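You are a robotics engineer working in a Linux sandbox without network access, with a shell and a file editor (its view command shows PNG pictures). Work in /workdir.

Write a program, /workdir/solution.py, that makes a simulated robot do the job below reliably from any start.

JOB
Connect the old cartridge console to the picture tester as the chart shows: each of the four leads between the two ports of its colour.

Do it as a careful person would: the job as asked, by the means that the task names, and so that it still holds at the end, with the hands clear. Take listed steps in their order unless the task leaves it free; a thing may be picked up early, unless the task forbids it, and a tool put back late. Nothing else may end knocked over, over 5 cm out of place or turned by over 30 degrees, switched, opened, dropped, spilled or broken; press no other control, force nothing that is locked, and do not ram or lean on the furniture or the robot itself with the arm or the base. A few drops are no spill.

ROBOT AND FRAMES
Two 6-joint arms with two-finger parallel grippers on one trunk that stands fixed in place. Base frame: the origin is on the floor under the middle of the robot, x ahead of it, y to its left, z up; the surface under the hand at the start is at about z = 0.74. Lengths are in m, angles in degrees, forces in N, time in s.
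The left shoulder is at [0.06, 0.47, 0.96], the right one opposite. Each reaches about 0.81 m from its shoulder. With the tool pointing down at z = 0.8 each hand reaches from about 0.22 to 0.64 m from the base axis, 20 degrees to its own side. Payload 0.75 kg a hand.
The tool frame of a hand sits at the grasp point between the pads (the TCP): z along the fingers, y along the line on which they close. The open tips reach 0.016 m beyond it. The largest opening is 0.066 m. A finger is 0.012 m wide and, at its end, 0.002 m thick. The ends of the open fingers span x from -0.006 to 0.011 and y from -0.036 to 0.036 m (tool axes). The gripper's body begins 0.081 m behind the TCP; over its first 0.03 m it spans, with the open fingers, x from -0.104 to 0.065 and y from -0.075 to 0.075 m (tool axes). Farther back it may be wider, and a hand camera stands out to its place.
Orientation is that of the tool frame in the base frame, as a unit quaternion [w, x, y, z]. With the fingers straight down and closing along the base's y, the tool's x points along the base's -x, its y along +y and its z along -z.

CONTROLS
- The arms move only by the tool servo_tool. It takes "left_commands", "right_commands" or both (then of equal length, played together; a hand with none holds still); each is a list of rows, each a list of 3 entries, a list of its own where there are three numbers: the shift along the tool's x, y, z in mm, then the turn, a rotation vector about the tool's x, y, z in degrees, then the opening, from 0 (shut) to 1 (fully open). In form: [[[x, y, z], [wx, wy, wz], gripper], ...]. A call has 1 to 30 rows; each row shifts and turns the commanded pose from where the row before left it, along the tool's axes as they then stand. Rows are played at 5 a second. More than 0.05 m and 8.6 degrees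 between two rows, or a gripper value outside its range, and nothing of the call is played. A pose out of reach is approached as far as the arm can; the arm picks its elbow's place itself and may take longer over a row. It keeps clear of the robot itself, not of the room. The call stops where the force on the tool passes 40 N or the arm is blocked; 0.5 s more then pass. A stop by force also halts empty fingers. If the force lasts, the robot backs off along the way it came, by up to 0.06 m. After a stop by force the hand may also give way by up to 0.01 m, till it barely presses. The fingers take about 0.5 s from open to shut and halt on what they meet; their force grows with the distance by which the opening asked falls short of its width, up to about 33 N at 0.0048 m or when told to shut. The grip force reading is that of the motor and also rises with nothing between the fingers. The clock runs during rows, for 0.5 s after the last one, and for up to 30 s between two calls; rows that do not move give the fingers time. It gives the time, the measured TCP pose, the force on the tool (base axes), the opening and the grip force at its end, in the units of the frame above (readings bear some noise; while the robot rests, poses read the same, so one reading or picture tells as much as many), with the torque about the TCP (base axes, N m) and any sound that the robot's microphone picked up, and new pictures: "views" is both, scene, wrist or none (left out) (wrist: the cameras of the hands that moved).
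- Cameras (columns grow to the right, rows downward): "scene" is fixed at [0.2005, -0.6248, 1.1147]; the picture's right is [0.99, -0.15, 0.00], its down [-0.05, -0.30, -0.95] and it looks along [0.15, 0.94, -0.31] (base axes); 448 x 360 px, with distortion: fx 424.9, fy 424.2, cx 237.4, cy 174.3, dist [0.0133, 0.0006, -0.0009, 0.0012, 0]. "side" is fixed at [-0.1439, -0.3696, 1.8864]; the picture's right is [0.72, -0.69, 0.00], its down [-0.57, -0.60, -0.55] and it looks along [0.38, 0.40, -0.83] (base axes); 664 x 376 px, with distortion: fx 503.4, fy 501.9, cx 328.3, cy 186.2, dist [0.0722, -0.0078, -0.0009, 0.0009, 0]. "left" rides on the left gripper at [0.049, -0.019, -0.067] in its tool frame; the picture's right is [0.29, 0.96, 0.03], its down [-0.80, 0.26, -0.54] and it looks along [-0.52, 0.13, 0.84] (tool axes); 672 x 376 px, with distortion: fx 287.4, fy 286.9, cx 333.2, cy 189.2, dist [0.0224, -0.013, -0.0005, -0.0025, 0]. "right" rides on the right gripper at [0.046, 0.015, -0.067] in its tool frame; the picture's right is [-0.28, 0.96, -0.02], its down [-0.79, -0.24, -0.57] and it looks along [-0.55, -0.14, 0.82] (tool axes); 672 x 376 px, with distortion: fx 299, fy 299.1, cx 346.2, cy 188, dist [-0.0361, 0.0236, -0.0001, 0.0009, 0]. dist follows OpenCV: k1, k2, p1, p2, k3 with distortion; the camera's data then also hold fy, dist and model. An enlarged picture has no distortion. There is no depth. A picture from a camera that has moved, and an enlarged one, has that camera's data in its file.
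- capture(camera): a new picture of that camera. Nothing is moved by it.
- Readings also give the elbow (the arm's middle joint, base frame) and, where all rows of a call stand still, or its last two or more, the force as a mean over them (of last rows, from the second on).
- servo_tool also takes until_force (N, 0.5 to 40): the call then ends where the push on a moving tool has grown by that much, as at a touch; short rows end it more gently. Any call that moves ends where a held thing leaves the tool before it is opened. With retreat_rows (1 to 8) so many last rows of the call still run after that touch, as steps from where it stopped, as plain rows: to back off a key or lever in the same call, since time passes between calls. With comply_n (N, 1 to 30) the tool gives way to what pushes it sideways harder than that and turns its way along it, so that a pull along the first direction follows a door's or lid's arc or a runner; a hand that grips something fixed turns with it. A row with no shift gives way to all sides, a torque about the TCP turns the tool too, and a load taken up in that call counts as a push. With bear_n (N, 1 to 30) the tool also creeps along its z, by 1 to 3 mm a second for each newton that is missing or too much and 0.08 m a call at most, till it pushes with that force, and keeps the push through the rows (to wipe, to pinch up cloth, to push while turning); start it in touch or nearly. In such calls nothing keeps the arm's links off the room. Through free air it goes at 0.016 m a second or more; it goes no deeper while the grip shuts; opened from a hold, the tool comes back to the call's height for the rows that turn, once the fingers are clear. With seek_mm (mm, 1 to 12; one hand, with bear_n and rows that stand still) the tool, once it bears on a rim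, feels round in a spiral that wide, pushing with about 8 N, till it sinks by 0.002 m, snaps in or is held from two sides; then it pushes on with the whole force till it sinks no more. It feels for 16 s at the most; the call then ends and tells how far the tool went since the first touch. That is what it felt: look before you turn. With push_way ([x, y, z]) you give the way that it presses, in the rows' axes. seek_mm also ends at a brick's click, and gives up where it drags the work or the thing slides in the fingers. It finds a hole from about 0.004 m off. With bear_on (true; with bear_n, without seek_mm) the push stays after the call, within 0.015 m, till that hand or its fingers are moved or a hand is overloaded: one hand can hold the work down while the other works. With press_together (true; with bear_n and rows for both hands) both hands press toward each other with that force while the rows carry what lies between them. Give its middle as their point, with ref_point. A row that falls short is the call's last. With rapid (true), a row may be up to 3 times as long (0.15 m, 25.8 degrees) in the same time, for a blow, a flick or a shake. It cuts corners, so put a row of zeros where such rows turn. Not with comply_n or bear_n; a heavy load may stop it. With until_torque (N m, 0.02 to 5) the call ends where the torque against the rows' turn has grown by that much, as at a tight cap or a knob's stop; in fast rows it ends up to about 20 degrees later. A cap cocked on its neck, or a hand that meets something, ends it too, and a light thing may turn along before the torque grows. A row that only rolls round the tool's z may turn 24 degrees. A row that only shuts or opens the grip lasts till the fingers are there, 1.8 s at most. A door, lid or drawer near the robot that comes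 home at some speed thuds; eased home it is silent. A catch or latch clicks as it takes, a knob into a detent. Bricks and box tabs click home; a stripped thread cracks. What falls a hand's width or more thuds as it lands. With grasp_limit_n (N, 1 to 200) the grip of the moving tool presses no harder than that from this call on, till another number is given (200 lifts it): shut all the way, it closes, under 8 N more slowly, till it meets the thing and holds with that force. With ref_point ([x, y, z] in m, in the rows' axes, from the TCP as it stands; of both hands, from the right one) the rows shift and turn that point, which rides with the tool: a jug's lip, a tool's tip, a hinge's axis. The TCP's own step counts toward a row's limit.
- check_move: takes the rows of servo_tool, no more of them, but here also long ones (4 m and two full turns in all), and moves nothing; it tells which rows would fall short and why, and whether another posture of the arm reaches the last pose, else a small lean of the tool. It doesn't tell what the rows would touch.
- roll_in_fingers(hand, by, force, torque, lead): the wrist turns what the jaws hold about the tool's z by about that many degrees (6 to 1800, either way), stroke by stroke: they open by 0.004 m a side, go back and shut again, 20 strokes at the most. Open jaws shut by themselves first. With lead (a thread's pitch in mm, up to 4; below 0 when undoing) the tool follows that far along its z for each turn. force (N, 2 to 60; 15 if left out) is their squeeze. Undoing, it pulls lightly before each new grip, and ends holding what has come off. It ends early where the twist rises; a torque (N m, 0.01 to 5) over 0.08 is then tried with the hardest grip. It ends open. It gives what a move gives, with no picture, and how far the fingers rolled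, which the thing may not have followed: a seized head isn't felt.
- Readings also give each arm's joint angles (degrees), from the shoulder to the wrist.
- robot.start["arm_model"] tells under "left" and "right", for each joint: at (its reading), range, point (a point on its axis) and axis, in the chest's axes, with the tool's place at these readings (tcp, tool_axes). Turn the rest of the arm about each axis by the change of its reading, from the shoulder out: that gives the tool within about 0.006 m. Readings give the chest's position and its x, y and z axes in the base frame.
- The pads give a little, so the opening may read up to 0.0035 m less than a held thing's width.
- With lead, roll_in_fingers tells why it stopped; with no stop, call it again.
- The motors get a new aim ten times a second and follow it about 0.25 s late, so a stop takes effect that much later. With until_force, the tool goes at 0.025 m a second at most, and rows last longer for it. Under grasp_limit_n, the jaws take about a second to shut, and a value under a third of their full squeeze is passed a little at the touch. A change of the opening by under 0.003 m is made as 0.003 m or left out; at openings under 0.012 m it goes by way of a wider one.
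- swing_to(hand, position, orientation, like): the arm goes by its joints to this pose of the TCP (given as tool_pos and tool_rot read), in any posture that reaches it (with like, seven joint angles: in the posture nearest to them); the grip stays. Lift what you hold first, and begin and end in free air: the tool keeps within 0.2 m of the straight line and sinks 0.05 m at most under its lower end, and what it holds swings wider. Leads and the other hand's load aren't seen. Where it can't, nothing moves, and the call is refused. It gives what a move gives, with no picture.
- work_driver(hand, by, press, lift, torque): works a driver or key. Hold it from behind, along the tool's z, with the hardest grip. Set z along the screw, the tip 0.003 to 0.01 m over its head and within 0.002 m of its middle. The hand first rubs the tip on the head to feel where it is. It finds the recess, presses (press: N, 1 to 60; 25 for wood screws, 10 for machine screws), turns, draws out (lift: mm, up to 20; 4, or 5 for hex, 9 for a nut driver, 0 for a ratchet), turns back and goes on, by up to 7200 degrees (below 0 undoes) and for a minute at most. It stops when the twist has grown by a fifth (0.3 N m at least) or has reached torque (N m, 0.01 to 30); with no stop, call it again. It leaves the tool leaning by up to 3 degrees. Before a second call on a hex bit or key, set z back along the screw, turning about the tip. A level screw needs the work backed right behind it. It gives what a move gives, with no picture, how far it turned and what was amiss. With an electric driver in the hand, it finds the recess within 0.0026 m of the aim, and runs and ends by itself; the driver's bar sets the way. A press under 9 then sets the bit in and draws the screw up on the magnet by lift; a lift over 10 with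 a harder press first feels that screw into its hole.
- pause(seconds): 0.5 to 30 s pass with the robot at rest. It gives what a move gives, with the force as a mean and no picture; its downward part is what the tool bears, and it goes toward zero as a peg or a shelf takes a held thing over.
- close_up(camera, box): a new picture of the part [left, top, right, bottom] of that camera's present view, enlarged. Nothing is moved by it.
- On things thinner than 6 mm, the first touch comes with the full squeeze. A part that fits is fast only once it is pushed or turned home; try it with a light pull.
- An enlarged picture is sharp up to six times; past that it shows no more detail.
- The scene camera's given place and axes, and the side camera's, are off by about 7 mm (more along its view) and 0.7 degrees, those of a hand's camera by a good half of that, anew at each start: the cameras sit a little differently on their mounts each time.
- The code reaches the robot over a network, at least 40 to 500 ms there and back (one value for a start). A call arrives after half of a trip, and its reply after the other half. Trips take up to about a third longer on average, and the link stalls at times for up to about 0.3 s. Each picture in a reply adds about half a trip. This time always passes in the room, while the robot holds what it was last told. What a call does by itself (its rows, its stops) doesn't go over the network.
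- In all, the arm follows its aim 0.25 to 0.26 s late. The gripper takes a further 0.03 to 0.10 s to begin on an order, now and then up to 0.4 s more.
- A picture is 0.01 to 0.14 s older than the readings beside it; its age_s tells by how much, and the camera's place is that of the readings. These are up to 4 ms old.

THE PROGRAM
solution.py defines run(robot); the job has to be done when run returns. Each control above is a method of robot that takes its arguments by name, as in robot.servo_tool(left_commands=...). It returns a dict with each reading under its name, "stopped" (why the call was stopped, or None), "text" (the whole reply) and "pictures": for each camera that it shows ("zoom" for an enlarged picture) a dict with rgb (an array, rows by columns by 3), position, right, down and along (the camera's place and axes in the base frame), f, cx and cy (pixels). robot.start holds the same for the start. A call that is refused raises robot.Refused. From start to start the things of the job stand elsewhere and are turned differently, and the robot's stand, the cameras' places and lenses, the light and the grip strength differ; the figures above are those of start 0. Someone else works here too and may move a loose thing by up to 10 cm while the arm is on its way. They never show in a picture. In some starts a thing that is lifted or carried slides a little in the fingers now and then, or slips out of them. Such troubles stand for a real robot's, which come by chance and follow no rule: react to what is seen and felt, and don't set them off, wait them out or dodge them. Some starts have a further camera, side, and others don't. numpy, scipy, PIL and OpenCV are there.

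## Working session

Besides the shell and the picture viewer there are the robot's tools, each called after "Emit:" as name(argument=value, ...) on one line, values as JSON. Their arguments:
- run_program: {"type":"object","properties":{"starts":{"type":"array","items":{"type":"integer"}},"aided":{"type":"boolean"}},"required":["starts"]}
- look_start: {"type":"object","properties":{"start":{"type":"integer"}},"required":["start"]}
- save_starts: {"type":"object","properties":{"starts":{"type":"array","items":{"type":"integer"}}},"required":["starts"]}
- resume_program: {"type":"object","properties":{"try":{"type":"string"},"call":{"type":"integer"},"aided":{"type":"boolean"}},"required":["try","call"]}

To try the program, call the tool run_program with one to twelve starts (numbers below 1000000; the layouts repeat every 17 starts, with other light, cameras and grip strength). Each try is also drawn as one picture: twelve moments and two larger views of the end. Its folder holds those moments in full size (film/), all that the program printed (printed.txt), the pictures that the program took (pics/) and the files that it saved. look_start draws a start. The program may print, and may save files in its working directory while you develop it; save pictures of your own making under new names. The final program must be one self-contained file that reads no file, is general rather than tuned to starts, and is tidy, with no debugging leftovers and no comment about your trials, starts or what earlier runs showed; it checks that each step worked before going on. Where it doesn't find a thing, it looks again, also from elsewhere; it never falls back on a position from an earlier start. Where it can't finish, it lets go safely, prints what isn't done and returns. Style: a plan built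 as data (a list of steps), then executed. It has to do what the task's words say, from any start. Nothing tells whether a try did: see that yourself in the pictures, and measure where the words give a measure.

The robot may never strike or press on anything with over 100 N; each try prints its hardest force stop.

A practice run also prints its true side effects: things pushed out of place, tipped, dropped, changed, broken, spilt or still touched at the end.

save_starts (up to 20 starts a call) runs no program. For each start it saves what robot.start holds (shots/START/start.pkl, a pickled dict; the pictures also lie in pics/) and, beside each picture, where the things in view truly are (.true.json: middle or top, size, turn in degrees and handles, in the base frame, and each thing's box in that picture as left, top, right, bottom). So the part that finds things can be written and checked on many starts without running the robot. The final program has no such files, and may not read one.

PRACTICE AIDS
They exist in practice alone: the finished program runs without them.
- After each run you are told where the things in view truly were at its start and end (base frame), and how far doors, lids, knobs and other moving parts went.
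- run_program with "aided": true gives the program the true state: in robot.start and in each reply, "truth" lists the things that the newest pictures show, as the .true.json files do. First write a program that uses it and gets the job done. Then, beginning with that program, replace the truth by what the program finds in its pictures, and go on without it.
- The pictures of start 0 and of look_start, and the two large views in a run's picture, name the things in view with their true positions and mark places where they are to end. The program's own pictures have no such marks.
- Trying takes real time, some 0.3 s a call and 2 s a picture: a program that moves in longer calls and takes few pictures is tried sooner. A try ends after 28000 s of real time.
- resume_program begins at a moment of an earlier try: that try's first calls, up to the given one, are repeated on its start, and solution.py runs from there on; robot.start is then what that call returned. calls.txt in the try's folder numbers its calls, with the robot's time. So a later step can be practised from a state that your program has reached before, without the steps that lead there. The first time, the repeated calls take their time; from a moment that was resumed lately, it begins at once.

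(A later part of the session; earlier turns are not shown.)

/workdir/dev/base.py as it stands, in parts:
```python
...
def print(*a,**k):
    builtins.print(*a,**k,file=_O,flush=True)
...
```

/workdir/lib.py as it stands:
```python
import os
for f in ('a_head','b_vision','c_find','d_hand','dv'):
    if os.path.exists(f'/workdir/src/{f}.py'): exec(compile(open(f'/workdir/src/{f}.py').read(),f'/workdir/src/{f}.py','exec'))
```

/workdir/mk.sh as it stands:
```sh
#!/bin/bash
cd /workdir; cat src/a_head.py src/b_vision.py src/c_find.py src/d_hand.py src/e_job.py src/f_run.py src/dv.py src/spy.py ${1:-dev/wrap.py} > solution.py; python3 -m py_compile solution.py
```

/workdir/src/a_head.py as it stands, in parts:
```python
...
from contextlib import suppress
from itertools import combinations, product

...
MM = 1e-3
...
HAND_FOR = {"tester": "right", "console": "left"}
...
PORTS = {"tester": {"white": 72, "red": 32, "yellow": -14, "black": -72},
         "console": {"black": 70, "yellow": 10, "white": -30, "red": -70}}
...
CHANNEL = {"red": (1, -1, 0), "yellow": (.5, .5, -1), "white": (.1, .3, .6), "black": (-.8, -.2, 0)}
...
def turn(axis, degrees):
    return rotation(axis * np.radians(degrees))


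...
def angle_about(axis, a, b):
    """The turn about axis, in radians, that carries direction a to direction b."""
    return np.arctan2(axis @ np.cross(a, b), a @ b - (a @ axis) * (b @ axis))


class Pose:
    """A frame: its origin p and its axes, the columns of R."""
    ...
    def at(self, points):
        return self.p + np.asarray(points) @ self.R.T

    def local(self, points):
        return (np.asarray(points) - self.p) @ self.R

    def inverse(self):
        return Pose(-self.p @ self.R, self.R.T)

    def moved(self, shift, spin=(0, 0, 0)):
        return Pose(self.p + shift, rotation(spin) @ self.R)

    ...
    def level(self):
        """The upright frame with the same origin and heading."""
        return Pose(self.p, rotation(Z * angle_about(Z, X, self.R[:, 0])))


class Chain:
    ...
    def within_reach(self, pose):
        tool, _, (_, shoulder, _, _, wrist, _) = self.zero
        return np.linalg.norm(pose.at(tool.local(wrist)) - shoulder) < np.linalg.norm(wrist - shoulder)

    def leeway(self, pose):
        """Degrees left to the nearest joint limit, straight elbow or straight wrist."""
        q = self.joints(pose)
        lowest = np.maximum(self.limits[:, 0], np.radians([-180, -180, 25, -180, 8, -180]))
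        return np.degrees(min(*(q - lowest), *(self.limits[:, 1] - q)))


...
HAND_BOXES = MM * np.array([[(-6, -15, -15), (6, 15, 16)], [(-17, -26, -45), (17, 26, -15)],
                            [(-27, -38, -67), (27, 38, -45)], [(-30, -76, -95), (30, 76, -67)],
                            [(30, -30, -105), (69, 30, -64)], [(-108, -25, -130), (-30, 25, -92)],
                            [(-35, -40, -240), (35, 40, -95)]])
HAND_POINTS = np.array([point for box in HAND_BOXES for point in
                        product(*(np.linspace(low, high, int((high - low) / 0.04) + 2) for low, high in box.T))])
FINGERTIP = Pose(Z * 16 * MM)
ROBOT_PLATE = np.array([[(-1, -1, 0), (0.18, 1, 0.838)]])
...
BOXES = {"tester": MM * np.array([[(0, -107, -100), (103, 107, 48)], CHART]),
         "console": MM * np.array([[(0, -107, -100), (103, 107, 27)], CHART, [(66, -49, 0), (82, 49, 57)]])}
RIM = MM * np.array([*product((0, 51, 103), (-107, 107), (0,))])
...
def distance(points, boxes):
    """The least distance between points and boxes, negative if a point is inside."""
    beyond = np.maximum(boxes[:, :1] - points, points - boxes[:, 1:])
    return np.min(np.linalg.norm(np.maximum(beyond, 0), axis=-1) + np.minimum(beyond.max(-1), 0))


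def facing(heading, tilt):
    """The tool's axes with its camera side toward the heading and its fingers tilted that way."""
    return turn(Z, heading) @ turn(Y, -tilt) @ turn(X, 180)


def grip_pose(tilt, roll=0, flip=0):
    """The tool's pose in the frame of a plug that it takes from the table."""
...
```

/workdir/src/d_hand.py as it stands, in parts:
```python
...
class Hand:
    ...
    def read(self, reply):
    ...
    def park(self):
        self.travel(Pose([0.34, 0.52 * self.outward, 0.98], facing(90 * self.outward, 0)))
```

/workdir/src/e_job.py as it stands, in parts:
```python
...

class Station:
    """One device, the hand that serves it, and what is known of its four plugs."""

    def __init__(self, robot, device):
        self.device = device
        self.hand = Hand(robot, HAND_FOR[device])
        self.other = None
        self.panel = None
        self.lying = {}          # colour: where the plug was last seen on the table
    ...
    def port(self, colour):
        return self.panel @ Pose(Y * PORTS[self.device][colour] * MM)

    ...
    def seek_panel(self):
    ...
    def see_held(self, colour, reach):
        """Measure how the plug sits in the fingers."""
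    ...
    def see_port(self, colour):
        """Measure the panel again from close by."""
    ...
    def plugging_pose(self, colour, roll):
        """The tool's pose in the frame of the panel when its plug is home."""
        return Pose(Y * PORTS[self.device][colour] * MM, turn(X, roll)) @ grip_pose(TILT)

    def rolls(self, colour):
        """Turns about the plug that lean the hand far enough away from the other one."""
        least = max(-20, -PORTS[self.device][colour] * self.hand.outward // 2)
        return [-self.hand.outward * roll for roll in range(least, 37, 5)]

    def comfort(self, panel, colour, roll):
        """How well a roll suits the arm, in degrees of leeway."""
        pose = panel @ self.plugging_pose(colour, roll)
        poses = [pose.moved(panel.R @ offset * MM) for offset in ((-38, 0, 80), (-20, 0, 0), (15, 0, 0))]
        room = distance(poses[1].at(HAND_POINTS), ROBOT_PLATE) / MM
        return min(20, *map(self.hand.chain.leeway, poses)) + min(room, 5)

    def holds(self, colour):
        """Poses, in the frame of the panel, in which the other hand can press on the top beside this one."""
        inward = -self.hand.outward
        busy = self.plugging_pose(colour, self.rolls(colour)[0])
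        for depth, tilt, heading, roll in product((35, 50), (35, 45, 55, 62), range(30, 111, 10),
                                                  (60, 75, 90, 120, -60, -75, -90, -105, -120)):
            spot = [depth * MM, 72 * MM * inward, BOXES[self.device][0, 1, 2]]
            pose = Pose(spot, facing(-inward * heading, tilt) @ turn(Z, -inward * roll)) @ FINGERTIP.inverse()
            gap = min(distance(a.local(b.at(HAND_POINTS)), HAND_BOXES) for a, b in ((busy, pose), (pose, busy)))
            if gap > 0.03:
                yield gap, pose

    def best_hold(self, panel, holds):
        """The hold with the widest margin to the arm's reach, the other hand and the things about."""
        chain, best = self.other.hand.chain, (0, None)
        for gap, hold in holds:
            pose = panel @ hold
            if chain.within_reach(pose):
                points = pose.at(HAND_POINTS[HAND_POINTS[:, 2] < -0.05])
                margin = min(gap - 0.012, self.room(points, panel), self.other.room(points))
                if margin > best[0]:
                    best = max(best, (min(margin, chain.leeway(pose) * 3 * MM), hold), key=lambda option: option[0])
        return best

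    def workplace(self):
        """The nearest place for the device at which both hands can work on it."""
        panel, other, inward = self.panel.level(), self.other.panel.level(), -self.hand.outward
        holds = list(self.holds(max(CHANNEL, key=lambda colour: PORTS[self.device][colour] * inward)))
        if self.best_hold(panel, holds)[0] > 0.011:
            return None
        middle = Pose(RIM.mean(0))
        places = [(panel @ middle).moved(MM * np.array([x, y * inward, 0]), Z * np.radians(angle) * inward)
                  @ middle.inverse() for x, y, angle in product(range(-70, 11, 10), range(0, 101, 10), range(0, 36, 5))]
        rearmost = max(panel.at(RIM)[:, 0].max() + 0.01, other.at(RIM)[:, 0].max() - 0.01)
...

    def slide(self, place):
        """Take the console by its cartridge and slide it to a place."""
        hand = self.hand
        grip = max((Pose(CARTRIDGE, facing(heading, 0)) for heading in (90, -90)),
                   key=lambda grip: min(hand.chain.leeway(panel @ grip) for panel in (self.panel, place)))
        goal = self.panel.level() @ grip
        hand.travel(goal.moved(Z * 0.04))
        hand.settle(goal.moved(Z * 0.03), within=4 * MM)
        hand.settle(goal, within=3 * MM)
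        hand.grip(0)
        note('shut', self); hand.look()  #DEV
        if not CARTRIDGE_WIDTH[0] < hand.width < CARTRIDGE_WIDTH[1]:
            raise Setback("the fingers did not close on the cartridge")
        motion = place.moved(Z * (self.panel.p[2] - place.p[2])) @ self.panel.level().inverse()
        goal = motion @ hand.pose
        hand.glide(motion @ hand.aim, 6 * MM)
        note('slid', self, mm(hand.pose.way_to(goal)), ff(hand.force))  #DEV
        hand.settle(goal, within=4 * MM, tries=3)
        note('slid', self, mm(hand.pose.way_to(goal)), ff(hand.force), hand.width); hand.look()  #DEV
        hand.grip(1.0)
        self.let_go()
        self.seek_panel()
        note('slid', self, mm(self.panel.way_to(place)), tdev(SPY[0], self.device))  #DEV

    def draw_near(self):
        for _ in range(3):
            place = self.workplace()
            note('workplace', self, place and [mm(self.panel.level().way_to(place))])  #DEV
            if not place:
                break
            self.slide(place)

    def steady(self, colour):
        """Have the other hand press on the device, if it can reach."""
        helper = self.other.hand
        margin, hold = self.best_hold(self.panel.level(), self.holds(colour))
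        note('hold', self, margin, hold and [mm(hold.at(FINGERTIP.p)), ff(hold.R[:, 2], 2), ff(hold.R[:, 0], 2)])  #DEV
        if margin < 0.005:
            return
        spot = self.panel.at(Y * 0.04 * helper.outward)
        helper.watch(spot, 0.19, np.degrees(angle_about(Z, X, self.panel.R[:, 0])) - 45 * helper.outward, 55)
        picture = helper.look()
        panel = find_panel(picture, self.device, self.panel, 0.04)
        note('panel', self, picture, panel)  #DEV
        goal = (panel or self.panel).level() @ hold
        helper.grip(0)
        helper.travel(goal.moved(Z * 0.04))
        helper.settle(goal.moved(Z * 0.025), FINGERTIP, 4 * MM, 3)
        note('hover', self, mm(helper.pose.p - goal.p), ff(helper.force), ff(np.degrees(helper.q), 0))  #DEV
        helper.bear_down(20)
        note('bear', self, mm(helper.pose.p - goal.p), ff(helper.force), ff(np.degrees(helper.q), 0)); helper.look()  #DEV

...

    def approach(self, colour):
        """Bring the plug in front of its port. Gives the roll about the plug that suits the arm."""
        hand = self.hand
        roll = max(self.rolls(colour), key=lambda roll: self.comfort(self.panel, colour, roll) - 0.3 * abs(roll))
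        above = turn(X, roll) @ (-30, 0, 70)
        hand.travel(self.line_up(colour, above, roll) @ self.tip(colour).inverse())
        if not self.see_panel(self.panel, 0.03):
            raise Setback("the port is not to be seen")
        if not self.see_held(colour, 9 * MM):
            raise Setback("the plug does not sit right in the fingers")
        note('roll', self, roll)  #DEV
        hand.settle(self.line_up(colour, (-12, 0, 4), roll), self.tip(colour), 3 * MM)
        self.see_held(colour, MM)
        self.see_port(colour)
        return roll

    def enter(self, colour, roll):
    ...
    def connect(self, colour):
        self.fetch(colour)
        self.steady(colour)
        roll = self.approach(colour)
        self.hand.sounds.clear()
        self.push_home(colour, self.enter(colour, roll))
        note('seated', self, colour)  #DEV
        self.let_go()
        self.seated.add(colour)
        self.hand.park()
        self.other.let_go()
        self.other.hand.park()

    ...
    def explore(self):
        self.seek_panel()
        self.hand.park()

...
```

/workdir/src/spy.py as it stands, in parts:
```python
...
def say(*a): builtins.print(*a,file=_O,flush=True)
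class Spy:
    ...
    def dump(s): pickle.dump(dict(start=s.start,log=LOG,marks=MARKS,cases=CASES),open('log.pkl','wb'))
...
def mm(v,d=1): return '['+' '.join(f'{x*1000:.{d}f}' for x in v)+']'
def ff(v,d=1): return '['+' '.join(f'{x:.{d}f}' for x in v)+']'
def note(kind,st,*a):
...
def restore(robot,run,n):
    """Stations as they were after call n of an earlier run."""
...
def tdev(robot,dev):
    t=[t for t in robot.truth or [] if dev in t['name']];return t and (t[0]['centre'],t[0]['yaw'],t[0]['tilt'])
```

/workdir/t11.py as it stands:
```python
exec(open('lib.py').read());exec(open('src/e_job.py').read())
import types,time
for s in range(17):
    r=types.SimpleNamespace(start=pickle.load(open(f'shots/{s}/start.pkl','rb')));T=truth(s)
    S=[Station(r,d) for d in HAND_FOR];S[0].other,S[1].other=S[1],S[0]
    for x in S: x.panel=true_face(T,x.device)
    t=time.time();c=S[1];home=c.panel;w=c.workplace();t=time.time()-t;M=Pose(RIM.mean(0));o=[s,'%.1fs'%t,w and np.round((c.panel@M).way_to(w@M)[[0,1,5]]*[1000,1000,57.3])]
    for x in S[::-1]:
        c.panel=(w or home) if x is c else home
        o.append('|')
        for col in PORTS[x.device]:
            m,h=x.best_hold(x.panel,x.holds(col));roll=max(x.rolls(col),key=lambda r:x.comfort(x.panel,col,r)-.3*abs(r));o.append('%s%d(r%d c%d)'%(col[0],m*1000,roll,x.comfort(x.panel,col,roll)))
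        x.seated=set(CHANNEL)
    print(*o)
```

```bash
cd /workdir && python3 - <<'E'
p='src/e_job.py';s=open(p).read()
a=s.index('    def rolls(');b=s.index('    def slide(')
s=s[:a]+'''    def comfort(self, panel, colour, roll):
        """How well a roll about the plug suits the arm, in degrees of leeway."""
        pose = panel @ self.plugging_pose(colour, roll)
        poses = [pose.moved(panel.R @ offset * MM) for offset in ((-38, 0, 70), (-20, 0, 0), (15, 0, 0))]
        room = distance(poses[1].at(HAND_POINTS), ROBOT_PLATE) / MM
        return min(20, *map(self.hand.chain.leeway, poses)) + min(room - 5, 0)

    @cache
    def holds(self, colour, roll):
        """Poses, in the frame of the panel, in which the other hand can press on the top beside this one."""
        inward, busy, holds = -self.hand.outward, self.plugging_pose(colour, roll), []
        for depth, tilt, heading, spin in product((35, 50, 65), (25, 35, 45, 55, 62), range(30, 121, 10),
                                                  (75, 90, 120, -60, -90, -105)):
            spot = [depth * MM, (72 if depth < 60 else 78) * MM * inward, BOXES[self.device][0, 1, 2]]
            pose = Pose(spot, facing(-inward * heading, tilt) @ turn(Z, -inward * spin)) @ FINGERTIP.inverse()
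            gap = min(distance(a.local(b.at(HAND_POINTS)), HAND_BOXES) for a, b in ((busy, pose), (pose, busy)))
            holds.append((gap - 0.012, pose))
        return sorted(holds, key=lambda hold: -hold[0])

    def teamwork(self, panel, colour):
        """The roll of this hand and the hold of the other that leave the widest margin all round."""
        chain, best = self.other.hand.chain, Teamwork(0, None, None)
        for roll in np.multiply((0, 15, -15, 25, 35), -self.hand.outward):
            comfort = self.comfort(panel, colour, roll) * 2 * MM
            for gap, hold in self.holds(colour, roll):
                if min(gap, comfort) <= best.margin:
                    break
                pose = panel @ hold
                if chain.within_reach(pose):
                    points = pose.at(HAND_POINTS[HAND_POINTS[:, 2] < -0.05])
                    margin = min(gap, comfort, self.room(points, panel), self.other.room(points))
                    if margin > best.margin and (leeway := chain.leeway(pose) * 3 * MM) > best.margin:
                        best = Teamwork(min(margin, leeway), roll, hold)
        return best

    def workplace(self):
        """The nearest place for the device at which both hands can work on it."""
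        panel, other, inward = self.panel.level(), self.other.panel.level(), -self.hand.outward
        colours = sorted(CHANNEL, key=lambda colour: -PORTS[self.device][colour] * inward)
        if all(self.teamwork(panel, colour).margin > 0.011 for colour in colours):
            return None
        middle = Pose(RIM.mean(0))
        places = [(panel @ middle).moved(MM * np.array([x, y * inward, 0]), Z * np.radians(angle) * inward)
                  @ middle.inverse() for x, y, angle in product(range(-75, 1, 15), range(-30, 91, 15), range(0, 50, 6))]
        rearmost = max(panel.at(RIM)[:, 0].max() + 0.01, other.at(RIM)[:, 0].max() - 0.01)
        for place in sorted(places, key=lambda place: np.linalg.norm(place.at(RIM) - panel.at(RIM))):
            if (place.at(RIM)[:, 0].max() < rearmost
                    and min(self.other.room(place.at(RIM)), self.room(other.at(RIM), place)) > 0.02
                    and all(self.teamwork(place, colour).margin > 0.018 for colour in colours)):
                return place
        return None

'''+s[b:]
s=s.replace('''class Station:''','''Teamwork = namedtuple("Teamwork", "margin roll hold")


class Station:''')
open(p,'w').write(s)
p='src/a_head.py';s=open(p).read()
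s=s.replace('from itertools','from functools import cache\nfrom itertools')
open(p,'w').write(s)
p='t11.py';s=open(p).read()
a=s.index('            m,h=');b=s.index('        x.seated=')
s=s[:a]+"            m,roll,h=x.teamwork(x.panel,col);o.append('%s%d(r%s%s)'%(col[0],m*1000,roll,' x%d t%d h%d'%(h.at(FINGERTIP.p)[0]*1000+.5,np.degrees(np.arccos(-h.R[2,2]))+.5,abs(np.degrees(angle_about(Z,X,h.R[:,2])))+.5) if h and col==('red' if x is c else 'white') else ''))\n"+s[b:]
open(p,'w').write(s)
E
OMP_NUM_THREADS=1 python3 t11.py
```

```text
0 5.1s None | b0(rNone) y0(rNone) w0(rNone) r0(rNone) | w28(r15 x65 t35 h100) r37(r15) y40(r0) b40(r0)
1 8.1s [-60. -15. -18.] | b21(r15) y21(r-35) w21(r-35) r20(r-35 x35 t55 h80) | w22(r15 x35 t45 h100) r34(r15) y40(r0) b40(r0)
2 4.4s None | b40(r15) y28(r0) w19(r0) r15(r-15 x50 t25 h120) | w0(rNone) r0(rNone) y0(rNone) b0(rNone)
3 4.8s None | b31(r0) y22(r-15) w18(r-15) r12(r-35 x35 t25 h100) | w22(r0 x50 t45 h100) r24(r0) y29(r-15) b40(r-15)
4 7.4s [-45.  15. -18.] | b37(r-35) y36(r-35) w29(r-35) r19(r-35 x65 t35 h80) | w22(r0 x50 t45 h100) r29(r0) y38(r-15) b40(r-15)
5 2.6s None | b37(r15) y24(r0) w16(r0) r7(r-35 x65 t25 h90) | w13(r15 x35 t35 h90) r22(r15) y30(r0) b37(r-15)
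6 4.8s None | b0(rNone) y0(rNone) w0(rNone) r0(rNone) | w24(r25 x35 t45 h100) r37(r15) y40(r0) b40(r0)
7 9.3s [-30.   0. -24.] | b40(r-35) y37(r-35) w29(r-35) r21(r-35 x65 t35 h90) | w24(r15 x65 t35 h90) r29(r0) y40(r0) b40(r-15)
8 6.1s [-60.  15.   0.] | b20(r15) y20(r-35) w20(r-35) r19(r-35 x35 t55 h80) | w21(r35 x35 t45 h80) r26(r25) y33(r15) b40(r0)
9 4.5s None | b37(r15) y22(r0) w19(r-15) r14(r-15 x65 t25 h100) | w22(r15 x35 t45 h100) r24(r-15) y17(r-15) b7(r-15)
10 8.0s [-45. -15. -24.] | b23(r-25) y23(r-25) w23(r-35) r19(r-35 x65 t55 h70) | w27(r25 x50 t35 h100) r37(r15) y40(r0) b40(r0)
11 6.0s [-30.   0. -18.] | b39(r-35) y39(r-35) w27(r-35) r19(r-35 x65 t35 h80) | w22(r0 x50 t45 h100) r29(r-15) y38(r-15) b40(r35)
12 6.3s [-30.  30. -24.] | b27(r15) y27(r-35) w27(r-35) r20(r-35 x35 t55 h90) | w22(r25 x35 t35 h100) r32(r15) y40(r0) b40(r0)
13 4.2s None | b40(r-35) y28(r-35) w20(r-35) r13(r0 x65 t25 h100) | w19(r35 x35 t35 h80) r29(r35) y28(r0) b28(r0)
14 11.1s [-60.  30. -24.] | b18(r15) y18(r-25) w18(r-35) r18(r-35 x35 t55 h90) | w24(r25 x50 t35 h100) r37(r15) y40(r0) b40(r0)
15 5.3s [-15.  15. -12.] | b24(r-25) y24(r-25) w24(r-35) r18(r-35 x65 t45 h80) | w17(r15 x35 t35 h100) r28(r15) y40(r0) b40(r0)
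16 4.1s None | b32(r0) y26(r-35) w23(r-35) r11(r-35 x35 t35 h80) | w20(r15 x65 t45 h90) r28(r0) y39(r0) b40(r-15)
```

```bash
cd /workdir && python3 - <<'E'
p='src/e_job.py';s=open(p).read()
s=s.replace('''    def steady(self, colour):
        """Have the other hand press on the device, if it can reach."""
        helper = self.other.hand
        margin, hold = self.best_hold(self.panel.level(), self.holds(colour))
        note('hold', self, margin, hold and [mm(hold.at(FINGERTIP.p)), ff(hold.R[:, 2], 2), ff(hold.R[:, 0], 2)])  #DEV
        if margin < 0.005:
            return
''','''    def steady(self, hold):
        """Have the other hand press on the device."""
        helper = self.other.hand
''')
s=s.replace('''        self.steady(colour)
        roll = self.approach(colour)
''','''        margin, roll, hold = self.teamwork(self.panel.level(), colour)
        note('hold', self, round(margin * 1000), roll, hold and [mm(hold.at(FINGERTIP.p), 0), ff(hold.R[:, 2], 2), ff(hold.R[:, 0], 2)])  #DEV
        self.steady(hold)
        self.approach(colour, roll)
''')
s=s.replace('''    def approach(self, colour):
        """Bring the plug in front of its port. Gives the roll about the plug that suits the arm."""
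        hand = self.hand
        roll = max(self.rolls(colour), key=lambda roll: self.comfort(self.panel, colour, roll) - 0.3 * abs(roll))
''','''    def approach(self, colour, roll):
        """Bring the plug in front of its port."""
        hand = self.hand
''').replace('''        self.see_port(colour)
        return roll
''','''        self.see_port(colour)
''')
open(p,'w').write(s)
E
cat > dev/f7.py <<'E'
def run(robot):
  robot=Spy(robot)
  try:
    S=[Station(robot,d) for d in HAND_FOR];S[0].other,S[1].other=S[1],S[0]
    for s in S: s.hand.park()
    S[0].explore();s=S[1];s.seek_panel();s.draw_near()
    for c in ('red','black'):
        TAG[0]=s.device+' '+c;say('==',TAG[0]);s.connect(c);say(tdev(robot,'console'))
  except Exception: say(traceback.format_exc())
  finally: robot.dump()
E
./mk.sh dev/f7.py
```

```text
(no output)
```

Emit:
run_program(starts=[10,4], aided=true)

```text
start 10: the program ran to its end; ended at 118 s after 77 calls; force stops 1, the hardest at 40 N; side effects: av right console plug is still touched; picture: runs/028_start10/film.png
truly, at the start (base frame, m): red lead middle [0.34, 0.16, 0.736]; red plug middle [0.399, 0.436, 0.739], turned -14.0 degrees; red plug middle [0.28, -0.115, 0.739], turned -6.0 degrees; black lead middle [0.339, 0.089, 0.739]; black plug middle [0.344, 0.37, 0.739], turned -4.0 degrees; black plug middle [0.297, -0.187, 0.739], turned 166.0 degrees; yellow lead middle [0.364, 0.086, 0.736]; yellow plug middle [0.393, 0.368, 0.739], turned -7.0 degrees; yellow plug middle [0.337, -0.197, 0.739], turned -5.0 degrees; white lead middle [0.401, 0.065, 0.736]; white plug middle [0.428, 0.348, 0.739], turned -5.0 degrees; white plug middle [0.374, -0.217, 0.739], turned -5.0 degrees; picture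 tester middle [0.485, -0.048, 0.776], turned -97.0 degrees; old cartridge console middle [0.519, 0.241, 0.78], turned -89.0 degrees; wiring chart middle [0.694, 0.074, 0.861], turned -92.0 degrees
truly, at the end (base frame, m): red lead middle [0.34, 0.16, 0.736]; red plug middle [0.402, 0.436, 0.739], turned -15.0 degrees; red plug middle [0.28, -0.115, 0.739], turned -6.0 degrees; black lead middle [0.339, 0.089, 0.739]; black plug middle [0.344, 0.37, 0.739], turned -4.0 degrees; black plug middle [0.297, -0.187, 0.739], turned 166.0 degrees; yellow lead middle [0.36, 0.087, 0.736]; yellow plug middle [0.393, 0.367, 0.739], turned -7.0 degrees; yellow plug middle [0.337, -0.196, 0.739], turned -5.0 degrees; white lead middle [0.379, 0.078, 0.736]; white plug middle [0.413, 0.355, 0.739], turned -18.0 degrees; white plug middle [0.375, -0.204, 0.739], turned -5.0 degrees; old cartridge console middle [0.446, 0.269, 0.78], turned -108.0 degrees

start 4: the program ran to its end; ended at 286 s after 271 calls; force stops 0; side effects: none; picture: runs/028_start4/film.png
truly, at the start (base frame, m): red lead middle [0.297, 0.018, 0.739]; red plug middle [0.279, 0.301, 0.743], turned 3.0 degrees; red plug middle [0.313, -0.266, 0.743], turned 3.0 degrees; black lead middle [0.357, 0.082, 0.741]; black plug middle [0.349, 0.361, 0.743], turned 1.0 degrees; black plug middle [0.351, -0.195, 0.743], turned -1.0 degrees; yellow lead middle [0.352, -0.044, 0.74]; yellow plug middle [0.358, 0.237, 0.743], turned 2.0 degrees; yellow plug middle [0.339, -0.325, 0.743], turned 0.0 degrees; white lead middle [0.444, -0.012, 0.739]; white plug middle [0.411, 0.27, 0.743], turned 7.0 degrees; white plug middle [0.476, -0.294, 0.743], turned 7.0 degrees; picture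 tester middle [0.523, -0.087, 0.779], turned -77.0 degrees; old cartridge console middle [0.523, 0.175, 0.784], turned -89.0 degrees; wiring chart middle [0.711, 0.049, 0.88], turned -86.0 degrees
truly, at the end (base frame, m): red lead middle [0.297, 0.014, 0.748]; red plug middle [0.386, 0.127, 0.773], turned -96.0 degrees; red plug middle [0.303, -0.25, 0.743], turned -177.0 degrees; black lead middle [0.357, 0.082, 0.741]; black plug middle [0.349, 0.361, 0.743], turned 1.0 degrees; black plug middle [0.351, -0.195, 0.743], turned -1.0 degrees; yellow lead middle [0.352, -0.044, 0.74]; yellow plug middle [0.358, 0.237, 0.743], turned 2.0 degrees; yellow plug middle [0.339, -0.325, 0.743], turned 0.0 degrees; white lead middle [0.429, -0.008, 0.739]; white plug middle [0.41, 0.271, 0.743], turned 0.0 degrees; white plug middle [0.475, -0.287, 0.743], turned 6.0 degrees; old cartridge console middle [0.461, 0.186, 0.784], turned -96.0 degrees
truly, parts that move: light switch rocker turns from -7 (shut) to 7 (open) degrees: 7 at the start, 7 to 7 on the way, 7 at the end
```

```bash
cd /workdir && for s in 10 4; do grep -v -E "sink|adv" runs/028_start$s/out.txt | cut -c1-140 | head -70; echo; done
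```

```text
  #9 panel [414 -29 746][0.7 1.1 -3.2] [(168, 0.84), (169, 0.84), (169, 0.85), (169, 0.85)]
  #12 panel [419 -31 760][-0.1 0.4 -3.5] [(257, 0.97), (257, 0.97), (257, 0.97), (257, 0.97)]
  #20 panel [469 218 773][2.5 -2.0 -4.5] [(264, 1.0), (264, 1.0), (264, 1.0), (264, 1.0)]
  #22 panel [464 225 769][2.1 -1.1 -5.2] [(228, 0.99), (228, 0.99), (229, 0.99), (228, 0.99)]
  #22 workplace ['[-71.1 45.6 0.0 0.0 0.0 -314.2]']
  #29 shut 0.0178
  #31 slid [-11.6 7.2 -10.3 29.6 39.8 -44.9] [15.7 -10.4 1.5]
  #33 slid [-0.3 0.4 2.2 2.2 1.8 16.7] [22.4 -12.1 7.3] 0.0182
  #43 panel [432 16 741][0.4 1.7 -14.5] [(154, 0.58), (62, 0.23), (54, 0.2), (42, 0.23)]
  #46 panel None [(144, 0.55), (92, 0.35), (99, 0.38), (25, 0.19)]
  #49 panel None [(66, 0.25), (72, 0.27), (49, 0.41), (49, 0.19)]
  #52 panel None [(57, 0.22), (46, 0.21), (32, 0.16), (32, 0.22)]
  #54 panel None [(50, 0.19), (47, 0.19), (53, 0.2), (65, 0.26)]
  #56 panel [396 264 771][2.3 -1.2 -23.9] [(264, 1.0), (264, 1.0), (99, 0.39), (59, 0.29)]
  #58 panel [394 270 769][2.4 -0.9 -24.4] [(221, 0.97), (221, 0.97), (221, 0.97), (99, 0.41)]
  #58 slid [-0.6 1.0 -0.1 -38.0 24.5 20.7] ([0.446, 0.269, 0.78], -108.0, 0)
  #58 workplace None
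== console red
  #62 survey red [431 443 732] 70 [(65, 1.0), (34, 0.75)]
  #66 lying red [404 451 732] 70 [(63, 0.91), (41, 0.59)]
  #69 lying red [404 445 735] 69 [(64, 0.98), (42, 0.72)]
  #76 down err[0.1 -0.6 4.5] F[-3 1 13] toolz[0 -0]  room23
   #77 EVENT servo_tool None stopped in row 1 (left hand): the force on the tool passed its limit at 40 N (the readings are from after the s
Traceback (most recent call last):
  File "solution.py", line 1268, in run
    TAG[0]=s.device+' '+c;say('==',TAG[0]);s.connect(c);say(tdev(robot,'console'))
                                           ~~~~~~~~~^^^
  File "solution.py", line 1051, in connect
    self.fetch(colour)
    ~~~~~~~~~~^^^^^^^^
  File "solution.py", line 872, in fetch
    self.take(colour, self.any_grip(self.lying[colour]))
    ~~~~~~~~~^^^^^^^^^^^^^^^^^^^^^^^^^^^^^^^^^^^^^^^^^^^
  File "solution.py", line 814, in take
    hand.grip(0)
    ~~~~~~~~~^^^
  File "solution.py", line 614, in grip
    self.play([self.aim])
    ~~~~~~~~~^^^^^^^^^^^^
  File "solution.py", line 540, in play
    raise Setback(f"the {self.side} arm stopped: {reply['stopped'] or 'out of reach'}")
<run_path>.Setback: the left arm stopped: stopped in row 1 (left hand): the force on the tool passed its limit at 40 N (the readings are fro


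  #10 panel [457 -93 766][3.3 1.2 10.7] [(264, 1.0), (264, 1.0), (264, 1.0), (264, 1.0)]
  #12 panel [458 -91 767][3.5 1.0 10.8] [(205, 1.0), (205, 1.0), (205, 1.0), (205, 1.0)]
  #20 panel [459 197 758][-0.7 1.0 4.3] [(264, 1.0), (264, 1.0), (264, 1.0), (264, 1.0)]
  #22 panel [463 190 765][-1.4 1.3 4.3] [(261, 0.99), (261, 0.99), (261, 0.99), (261, 0.99)]
  #22 workplace ['[-42.1 36.2 0.0 0.0 0.0 -418.9]']
  #32 shut 0.0182
  #34 slid [-10.9 -0.7 -2.2 15.2 21.6 -65.8] [16.7 -8.9 0.5]
  #37 slid [-1.2 -3.4 -0.6 -10.4 -0.9 3.1] [16.6 -4.3 6.1] 0.0217
  #47 panel [412 209 762][-0.9 2.0 -3.2] [(263, 1.0), (263, 1.0), (263, 1.0), (263, 1.0)]
  #49 panel [413 205 765][-1.1 1.6 -3.4] [(264, 1.0), (264, 1.0), (264, 1.0), (264, 1.0)]
  #49 slid [7.8 20.8 0.4 14.7 -31.3 -284.8] ([0.474, 0.183, 0.784], -97.0, 0)
  #49 workplace ['[-13.2 10.6 0.0 0.0 0.0 -209.4]']
  #56 shut 0.0179
  #58 slid [-13.9 -7.0 -1.8 14.1 20.9 -111.6] [18.6 -8.0 2.8]
  #61 slid [-5.2 -7.7 0.4 -10.1 2.7 -6.3] [17.5 4.1 9.8] 0.0201
  #71 panel [401 215 760][-0.5 1.3 -3.4] [(264, 1.0), (264, 1.0), (264, 1.0), (264, 1.0)]
  #73 panel [402 207 765][-1.0 1.6 -3.6] [(263, 1.0), (263, 1.0), (263, 1.0), (263, 1.0)]
  #73 slid [-1.9 8.5 -0.1 13.0 -30.4 -206.8] ([0.462, 0.185, 0.784], -97.0, 0)
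  #73 workplace ['[1.8 10.6 0.0 0.0 0.0 -209.4]']
  #80 shut 0.0179
  #82 slid [-2.0 -6.4 0.9 -3.1 -2.5 -107.4] [7.3 -2.3 6.9]
  #85 slid [-2.1 -6.4 0.7 -16.3 -5.0 -7.7] [1.1 7.8 1.7] 0.0201
  #95 panel [399 216 759][-0.5 1.2 -2.8] [(264, 1.0), (264, 1.0), (264, 1.0), (264, 1.0)]
  #97 panel [401 208 765][-1.2 1.2 -2.9] [(263, 1.0), (263, 1.0), (263, 1.0), (263, 1.0)]
  #97 slid [3.3 9.8 0.2 18.0 -24.3 -221.7] ([0.461, 0.186, 0.784], -96.0, 0)
== console red
  #100 survey red [255 301 728] 95 [(63, 0.95), (32, 0.75)]
  #103 lying red [264 312 730] 97 [(63, 0.99), (31, 0.76)]
  #105 lying red [266 312 734] 97 [(63, 0.95), (30, 0.77)]
  #112 down err[0.5 -0.2 5.0] F[-5 5 12] toolz[35 7]  room38
  #113 shut 0.0099
  #114 hold 4 -25 ['[50 -72 27]', '[0.00 0.71 -0.71]', '[0.87 -0.35 -0.35]']
  #118 panel [397 198 778][3.1 3.3 -7.5] [(208, 0.79), (203, 0.77), (204, 0.77), (66, 0.34)]
  #125 hover [-1.7 -12.5 36.6] [5.1 6.2 -1.5] [50 53 57 37 38 -115]
  #126 bear [8.7 -1.6 4.5] [-2.3 -4.3 14.8] [50 57 56 46 31 -125]
  #132 panel [404 203 769][-2.1 0.9 -3.1] [(144, 1.0), (79, 0.37), (31, 0.14), (47, 0.23)]
  #133 held [12.6 -0.0 23.1] tilt 37.0 yaw -0.3 52 1.0 tip[-32.9 35.1 57.1] ang[0.6 -2.6] F[0 0 1] f704
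  #133 roll -25
  #139 held [13.1 -0.0 22.3] tilt 36.8 yaw -0.5 52 1.0 tip[-12.4 1.3 5.0] ang[1.2 -2.5] F[0 1 1] f1245
  #140 port d[-1.6 1.7 0.7] 57 0.79 tip[-11.1 -0.4 4.2] ang[0.9 -2.1] F[0 1 1]
  #149 port d[1.0 0.4 0.3] 74 0.73 tip[-3.9 0.7 -0.9] ang[1.1 -1.2] F[1 0 1]
  #158 port d[0.3 0.7 0.4] 75 0.82 tip[-5.0 -0.1 -1.1] ang[0.3 -0.6] F[2 -3 -2]
  #167 port d[-0.1 0.0 0.4] 76 0.75 tip[-1.9 -0.3 0.9] ang[0.6 -0.3] F[1 -1 -2]
  #170 feel tip[0.7 0.8 -0.1] ang[0.8 -0.6] F[-5 1 0]
  #171 feel tip[1.1 0.7 -0.2] ang[1.0 -0.6] F[-7 0 1]
  #172 held [13.2 -0.0 22.5] tilt 36.9 yaw -0.2 53 0.98 tip[1.4 0.6 -0.3] ang[0.6 -0.6] F[-7 0 1] f1140
  #173 port d[0.4 -0.0 -0.3] 79 0.72 tip[0.9 0.6 0.1] ang[0.5 -0.8] F[-7 0 1]
  #178 port d[-0.5 0.2 0.3] 79 0.74 tip[-2.7 0.1 2.0] ang[-0.0 -0.2] F[2 -1 -3]
  #181 feel tip[0.3 -0.7 2.1] ang[0.0 0.0] F[-9 4 1]
  #182 feel tip[0.3 -0.4 2.4] ang[-0.2 0.3] F[-10 3 0]
  #183 held [12.9 -0.0 22.4] tilt 37.2 yaw -0.1 51 0.98 tip[0.0 -0.5 2.3] ang[-0.3 -0.1] F[-10 3 0] f1130
  #184 port d[0.0 0.2 -0.4] 80 0.71 tip[-0.0 -0.7 2.6] ang[-0.3 -0.1] F[-10 3 0]
  #191 port d[0.1 -0.1 0.1] 75 0.72 tip[-2.0 0.5 -1.9] ang[0.1 0.0] F[1 1 1]
  #194 feel tip[0.0 -1.9 -2.5] ang[-0.2 -0.1] F[-7 0 -1]
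  #195 feel tip[0.1 -2.0 -2.4] ang[0.2 -0.3] F[-9 2 -4]
  #196 held [13.0 0.1 22.2] tilt 37.2 yaw -0.3 51 0.98 tip[0.1 -2.0 -2.2] ang[0.3 -0.3] F[-9 2 -4] f1140
  #197 port d[0.2 0.0 0.2] 71 0.75 tip[-0.0 -2.0 -2.4] ang[0.3 -0.3] F[-9 2 -4]
  #202 port d[-0.2 0.2 0.5] 79 0.77 tip[-3.8 0.1 -0.7] ang[0.0 -0.2] F[1 0 -2]
  #204 feel tip[0.0 -0.1 1.7] ang[-0.1 0.4] F[-5 1 -2]
  #205 feel tip[0.1 0.1 1.7] ang[0.0 0.4] F[-7 0 -1]
  #206 held [13.0 -0.0 22.5] tilt 37.0 yaw -0.2 51 0.98 tip[0.3 0.2 1.5] ang[0.0 0.6] F[-7 0 -1] f1140
  #207 port d[0.2 0.3 -0.7] 78 0.7 tip[0.0 -0.1 2.2] ang[0.0 0.5] F[-7 0 -1]
  #215 port d[-0.2 -0.6 0.3] 76 0.72 tip[-1.9 0.4 3.2] ang[0.1 0.0] F[-3 1 1]
  #217 feel tip[0.2 -1.4 3.5] ang[0.5 0.0] F[-9 4 4]
  #218 feel tip[0.3 -1.4 3.4] ang[0.0 0.1] F[-12 2 3]
  #219 held [12.9 0.0 22.2] tilt 36.9 yaw -0.2 52 1.0 tip[0.0 -1.4 3.5] ang[0.1 0.2] F[-12 2 3] f1140
  #220 port d[-0.0 0.2 -0.3] 76 0.7 tip[0.1 -1.5 3.8] ang[0.1 0.1] F[-12 2 3]
  #225 port d[0.0 0.2 0.4] 77 0.76 tip[-2.5 -0.1 -4.6] ang[-0.0 -0.1] F[-2 1 1]
  #228 feel tip[0.1 -1.3 -3.0] ang[0.3 0.0] F[-9 3 2]
  #229 feel tip[0.2 -1.1 -3.3] ang[0.2 -0.1] F[-14 4 4]
```

```bash
cd /workdir && grep -v -E "sink|adv" runs/028_start4/out.txt | cut -c1-140 | tail -n +71 | grep -v -E "^\s+(File|~|TAG|self|raise)" | tail -18; grep -E "sink|EVENT" runs/028_start10/out.txt | cut -c1-330; python3 - <<'E'
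import pickle,cv2,numpy as np,glob
D=pickle.load(open('/workdir/runs/028_start10/log.pkl','rb'))
for l in D['log'][74:78]:
    r=l['res'];print(l['n'],l['args'],r['left_tool_pos'],r['left_contact_force'],r['left_ft_torque'],r['left_gripper_width'],r['left_joint angles'])
a=cv2.imread(sorted(glob.glob('/workdir/runs/028_start10/film/*'))[-1]);b=cv2.imread(sorted(glob.glob('/workdir/runs/028_start4/film/*'))[-2])
g=lambda D,n:cv2.resize(D['log'][n-1]['res']['pictures']['zoom']['rgb'][...,::-1],(640,360))
E=pickle.load(open('/workdir/runs/028_start4/log.pkl','rb'))
cv2.imwrite('/workdir/v/a.png',np.vstack([np.hstack([a,b]),np.hstack([g(D,69),g(E,118)]),np.hstack([g(E,127),g(E,132)])]))
E
```

```text
  #245 push 7 tip[1.3 0.2 -0.1] ang[-0.0 0.1] F[-7 -1 0]
  #246 push 8 tip[2.0 -0.4 -0.2] ang[-0.1 0.2] F[-9 3 0]
  #247 push 9 tip[2.4 -0.1 -0.5] ang[-0.5 0.3] F[-7 -1 -1]
  #248 push 11 tip[3.1 -0.4 -0.7] ang[-0.8 0.4] F[-10 1 -2]
  #249 push 12 tip[4.0 -0.4 -0.5] ang[-0.6 0.5] F[-11 1 1]
  #250 push 13 tip[4.6 -0.3 -0.7] ang[-0.9 0.5] F[-11 -0 -0]
  #251 push 14 tip[6.0 -0.1 -0.5] ang[-0.7 0.6] F[-11 -1 -2]
   #252 EVENT servo_tool snap None
  #252 push 15 tip[7.9 -0.3 -0.3] ang[-0.9 0.7] F[-12 -0 -4]
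  #252 seated tip[7.9 -0.3 -0.3] ang[-0.9 0.7] F[-12 -0 -4]
([0.461, 0.186, 0.784], -96.0, 0)
== console black
  #267 survey black [323 361 734] 93 [(53, 0.94), (33, 0.77)]
  #271 lying black None [(42, 0.66), (24, 0.54)]
Traceback (most recent call last):
<run_path>.Setback: the plug is not where it was

     sink [0.2 -0.4 13.4] [-2 0 2]
     sink [0.6 0.8 9.9] [-3 1 2]
     sink [0.2 -0.3 7.2] [-0 1 2]
     sink [0.2 -0.2 4.7] [0 1 5]
     sink [0.6 -0.1 4.5] [-3 1 13]
   #77 EVENT servo_tool None stopped in row 1 (left hand): the force on the tool passed its limit at 40 N (the readings are from after the stop); the commanded pose is now the measured one
75 {'left_commands': [[[0.5, -2.7, 3.7], [0.21, 0.04, 0.81], 0.36]]} [0.3988, 0.4303, 0.7498] [0.4, 1.0, 4.9] [0.04, 0.07, -0.01] 0.0238 [6.8, 25.7, 0.0, 122.6, -0.4, 31.8, -103.8]
76 {'left_commands': [[[0.9, 0.9, 2.5], [-0.14, -0.14, -0.37], 0.36]]} [0.3992, 0.4304, 0.7496] [-3.1, 1.0, 13.3] [0.09, 0.0, -0.01] 0.0234 [6.8, 25.7, 0.0, 122.6, -0.4, 31.7, -103.8]
77 {'left_commands': [[[0.0, 0.0, 0.0], [0.0, 0.0, 0.0], 0]]} [0.4009, 0.4297, 0.7498] [-1.0, -1.1, 0.2] [-0.04, -0.1, 0.02] 0.0099 [6.7, 25.7, 0.0, 122.5, 0.2, 31.4, -104.5]
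```

View /workdir/v/a.png

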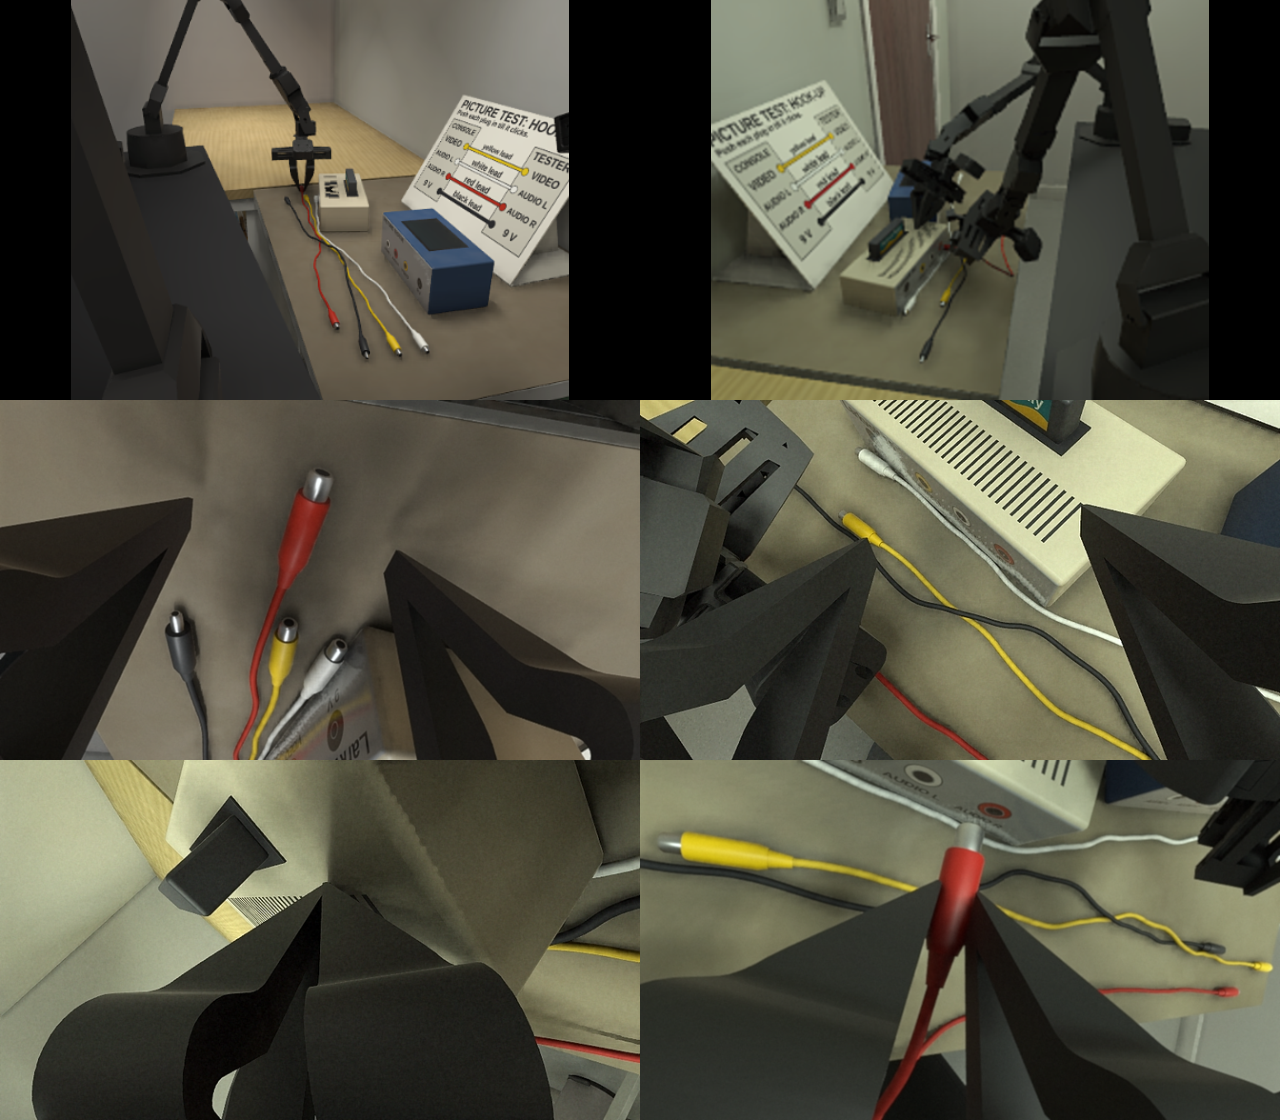

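```bash
cd /workdir && cat > dev/f8.py <<'E'
def run(robot):
  robot=Spy(robot)
  try:
    n=[l['n'] for l in pickle.load(open('/workdir/runs/028_start4/log.pkl','rb'))['log'] if l['res'].get('t',0)<=robot.start['t']+.05][-1] if False else {0:177,1:212,2:224}[int(np.argmin([abs(robot.start['t']-pickle.load(open('/workdir/runs/028_start4/log.pkl','rb'))['log'][k-1]['res']['t']) for k in(177,212,224)]))]
    s=restore(robot,'028_start4',n)[1];h=s.hand;c='red';s.held=grip_pose(37).inverse();s.held.p=np.array([13,0,22.4])*MM
    s.see_held(c,2*MM);s.see_port(c);s.see_port(c);t=time.time()
    r=robot.servo_tool(left_commands=[[[0,0,0],[0,0,0],0]]*10,bear_n=20,seek_mm=4,push_way=(s.panel.R[:,0]@h.pose.R).tolist());h.read(r);say([x for x in r['text'].split('\n') if not x.startswith(('left_','right_','chest'))])
    note('after',s,c);s.see_held(c,2*MM);s.see_port(c);say(tdev(robot,'console'))
  except Exception: say(traceback.format_exc())
  finally: robot.dump()
E
./mk.sh dev/f8.py; sed -n '177p;212p;224p' runs/028_start4/calls.txt | cut -c1-80
```

```text
177 211.1 s servo_tool
212 235.3 s servo_tool
224 243.6 s servo_tool
```

Emit:
resume_program(try="028_start4", call=177, aided=true)

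```text
start 4: the program ran to its end; ended at 230 s after 6 calls; force stops 0; side effects: av console is still touched; av right console plug is still touched; picture: runs/029_start4/film.png
truly, at the start (base frame, m): red lead middle [0.297, 0.018, 0.739]; red plug middle [0.279, 0.301, 0.743], turned 3.0 degrees; red plug middle [0.313, -0.266, 0.743], turned 3.0 degrees; black lead middle [0.357, 0.082, 0.741]; black plug middle [0.349, 0.361, 0.743], turned 1.0 degrees; black plug middle [0.351, -0.195, 0.743], turned -1.0 degrees; yellow lead middle [0.352, -0.044, 0.74]; yellow plug middle [0.358, 0.237, 0.743], turned 2.0 degrees; yellow plug middle [0.339, -0.325, 0.743], turned 0.0 degrees; white lead middle [0.444, -0.012, 0.739]; white plug middle [0.411, 0.27, 0.743], turned 7.0 degrees; white plug middle [0.476, -0.294, 0.743], turned 7.0 degrees; picture tester middle [0.523, -0.087, 0.779], turned -77.0 degrees; old cartridge console middle [0.523, 0.175, 0.784], turned -89.0 degrees; wiring chart middle [0.711, 0.049, 0.88], turned -86.0 degrees
truly, at the end (base frame, m): red lead middle [0.298, 0.013, 0.753]; red plug middle [0.385, 0.124, 0.78], turned -122.0 degrees; red plug middle [0.303, -0.25, 0.743], turned -177.0 degrees; black lead middle [0.357, 0.082, 0.741]; black plug middle [0.349, 0.361, 0.743], turned 1.0 degrees; yellow lead middle [0.352, -0.044, 0.74]; yellow plug middle [0.358, 0.237, 0.743], turned 2.0 degrees; yellow plug middle [0.339, -0.325, 0.743], turned 0.0 degrees; white lead middle [0.429, -0.008, 0.739]; white plug middle [0.41, 0.271, 0.743], turned 0.0 degrees; white plug middle [0.475, -0.287, 0.743], turned 6.0 degrees; old cartridge console middle [0.462, 0.185, 0.784], turned -95.0 degrees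; picture tester middle [0.523, -0.087, 0.779], turned -77.0 degrees; wiring chart middle [0.711, 0.049, 0.88], turned -86.0 degrees
truly, parts that move: light switch rocker turns from -7 (shut) to 7 (open) degrees: 7 at the start, 7 to 7 on the way, 7 at the end
```

```bash
cd /workdir && cut -c1-700 runs/029*/out.txt
```

```text
  #1 held [13.1 -0.3 22.3] tilt 36.9 yaw -0.2 52 1.0 tip[-2.9 3.3 3.0] ang[0.5 -0.5] F[2 -1 -3] f1108
  #2 port d[-0.3 2.9 1.3] 79 0.74 tip[-2.9 0.4 2.0] ang[0.3 -0.2] F[2 -1 -3]
  #3 port d[-0.1 0.0 0.2] 78 0.72 tip[-2.9 0.5 2.0] ang[0.2 -0.2] F[2 -1 -3]
   #4 EVENT servo_tool None stopped in row 10 (left hand): it sank and bears again, or is held from two sides; the commanded pose is now the measured one
['t: 229.9', "left joints allow a turn about the tool's z of: [130.0, -220.0]", 'the left tool went since the first touch: [0.0102, -0.0027, 0.0051]', 'stopped in row 10 (left hand): it sank and bears again, or is held from two sides; the commanded pose is now the measured one']
  #4 after tip[9.0 -5.1 6.7] ang[-0.4 -4.1] F[-3 3 3]
  #5 held [9.3 -0.8 26.2] tilt 46.2 yaw -3.3 32 0.64 tip[7.7 -6.0 0.0] ang[0.1 -13.8] F[-3 3 3] f1098
  #6 port d[-0.0 -6.5 5.0] 47 0.44 tip[7.0 0.4 -5.2] ang[-0.5 -13.4] F[-3 3 3]
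Traceback (most recent call last):
  File "solution.py", line 1268, in run
    note('after',s,c);s.see_held(c,2*MM);s.see_port(c);say(tdev(robot,'console'))
                                         ~~~~~~~~~~^^^
  File "solution.py", line 768, in see_port
    raise Setback("the port is not where it was")
<run_path>.Setback: the port is not where it was
```

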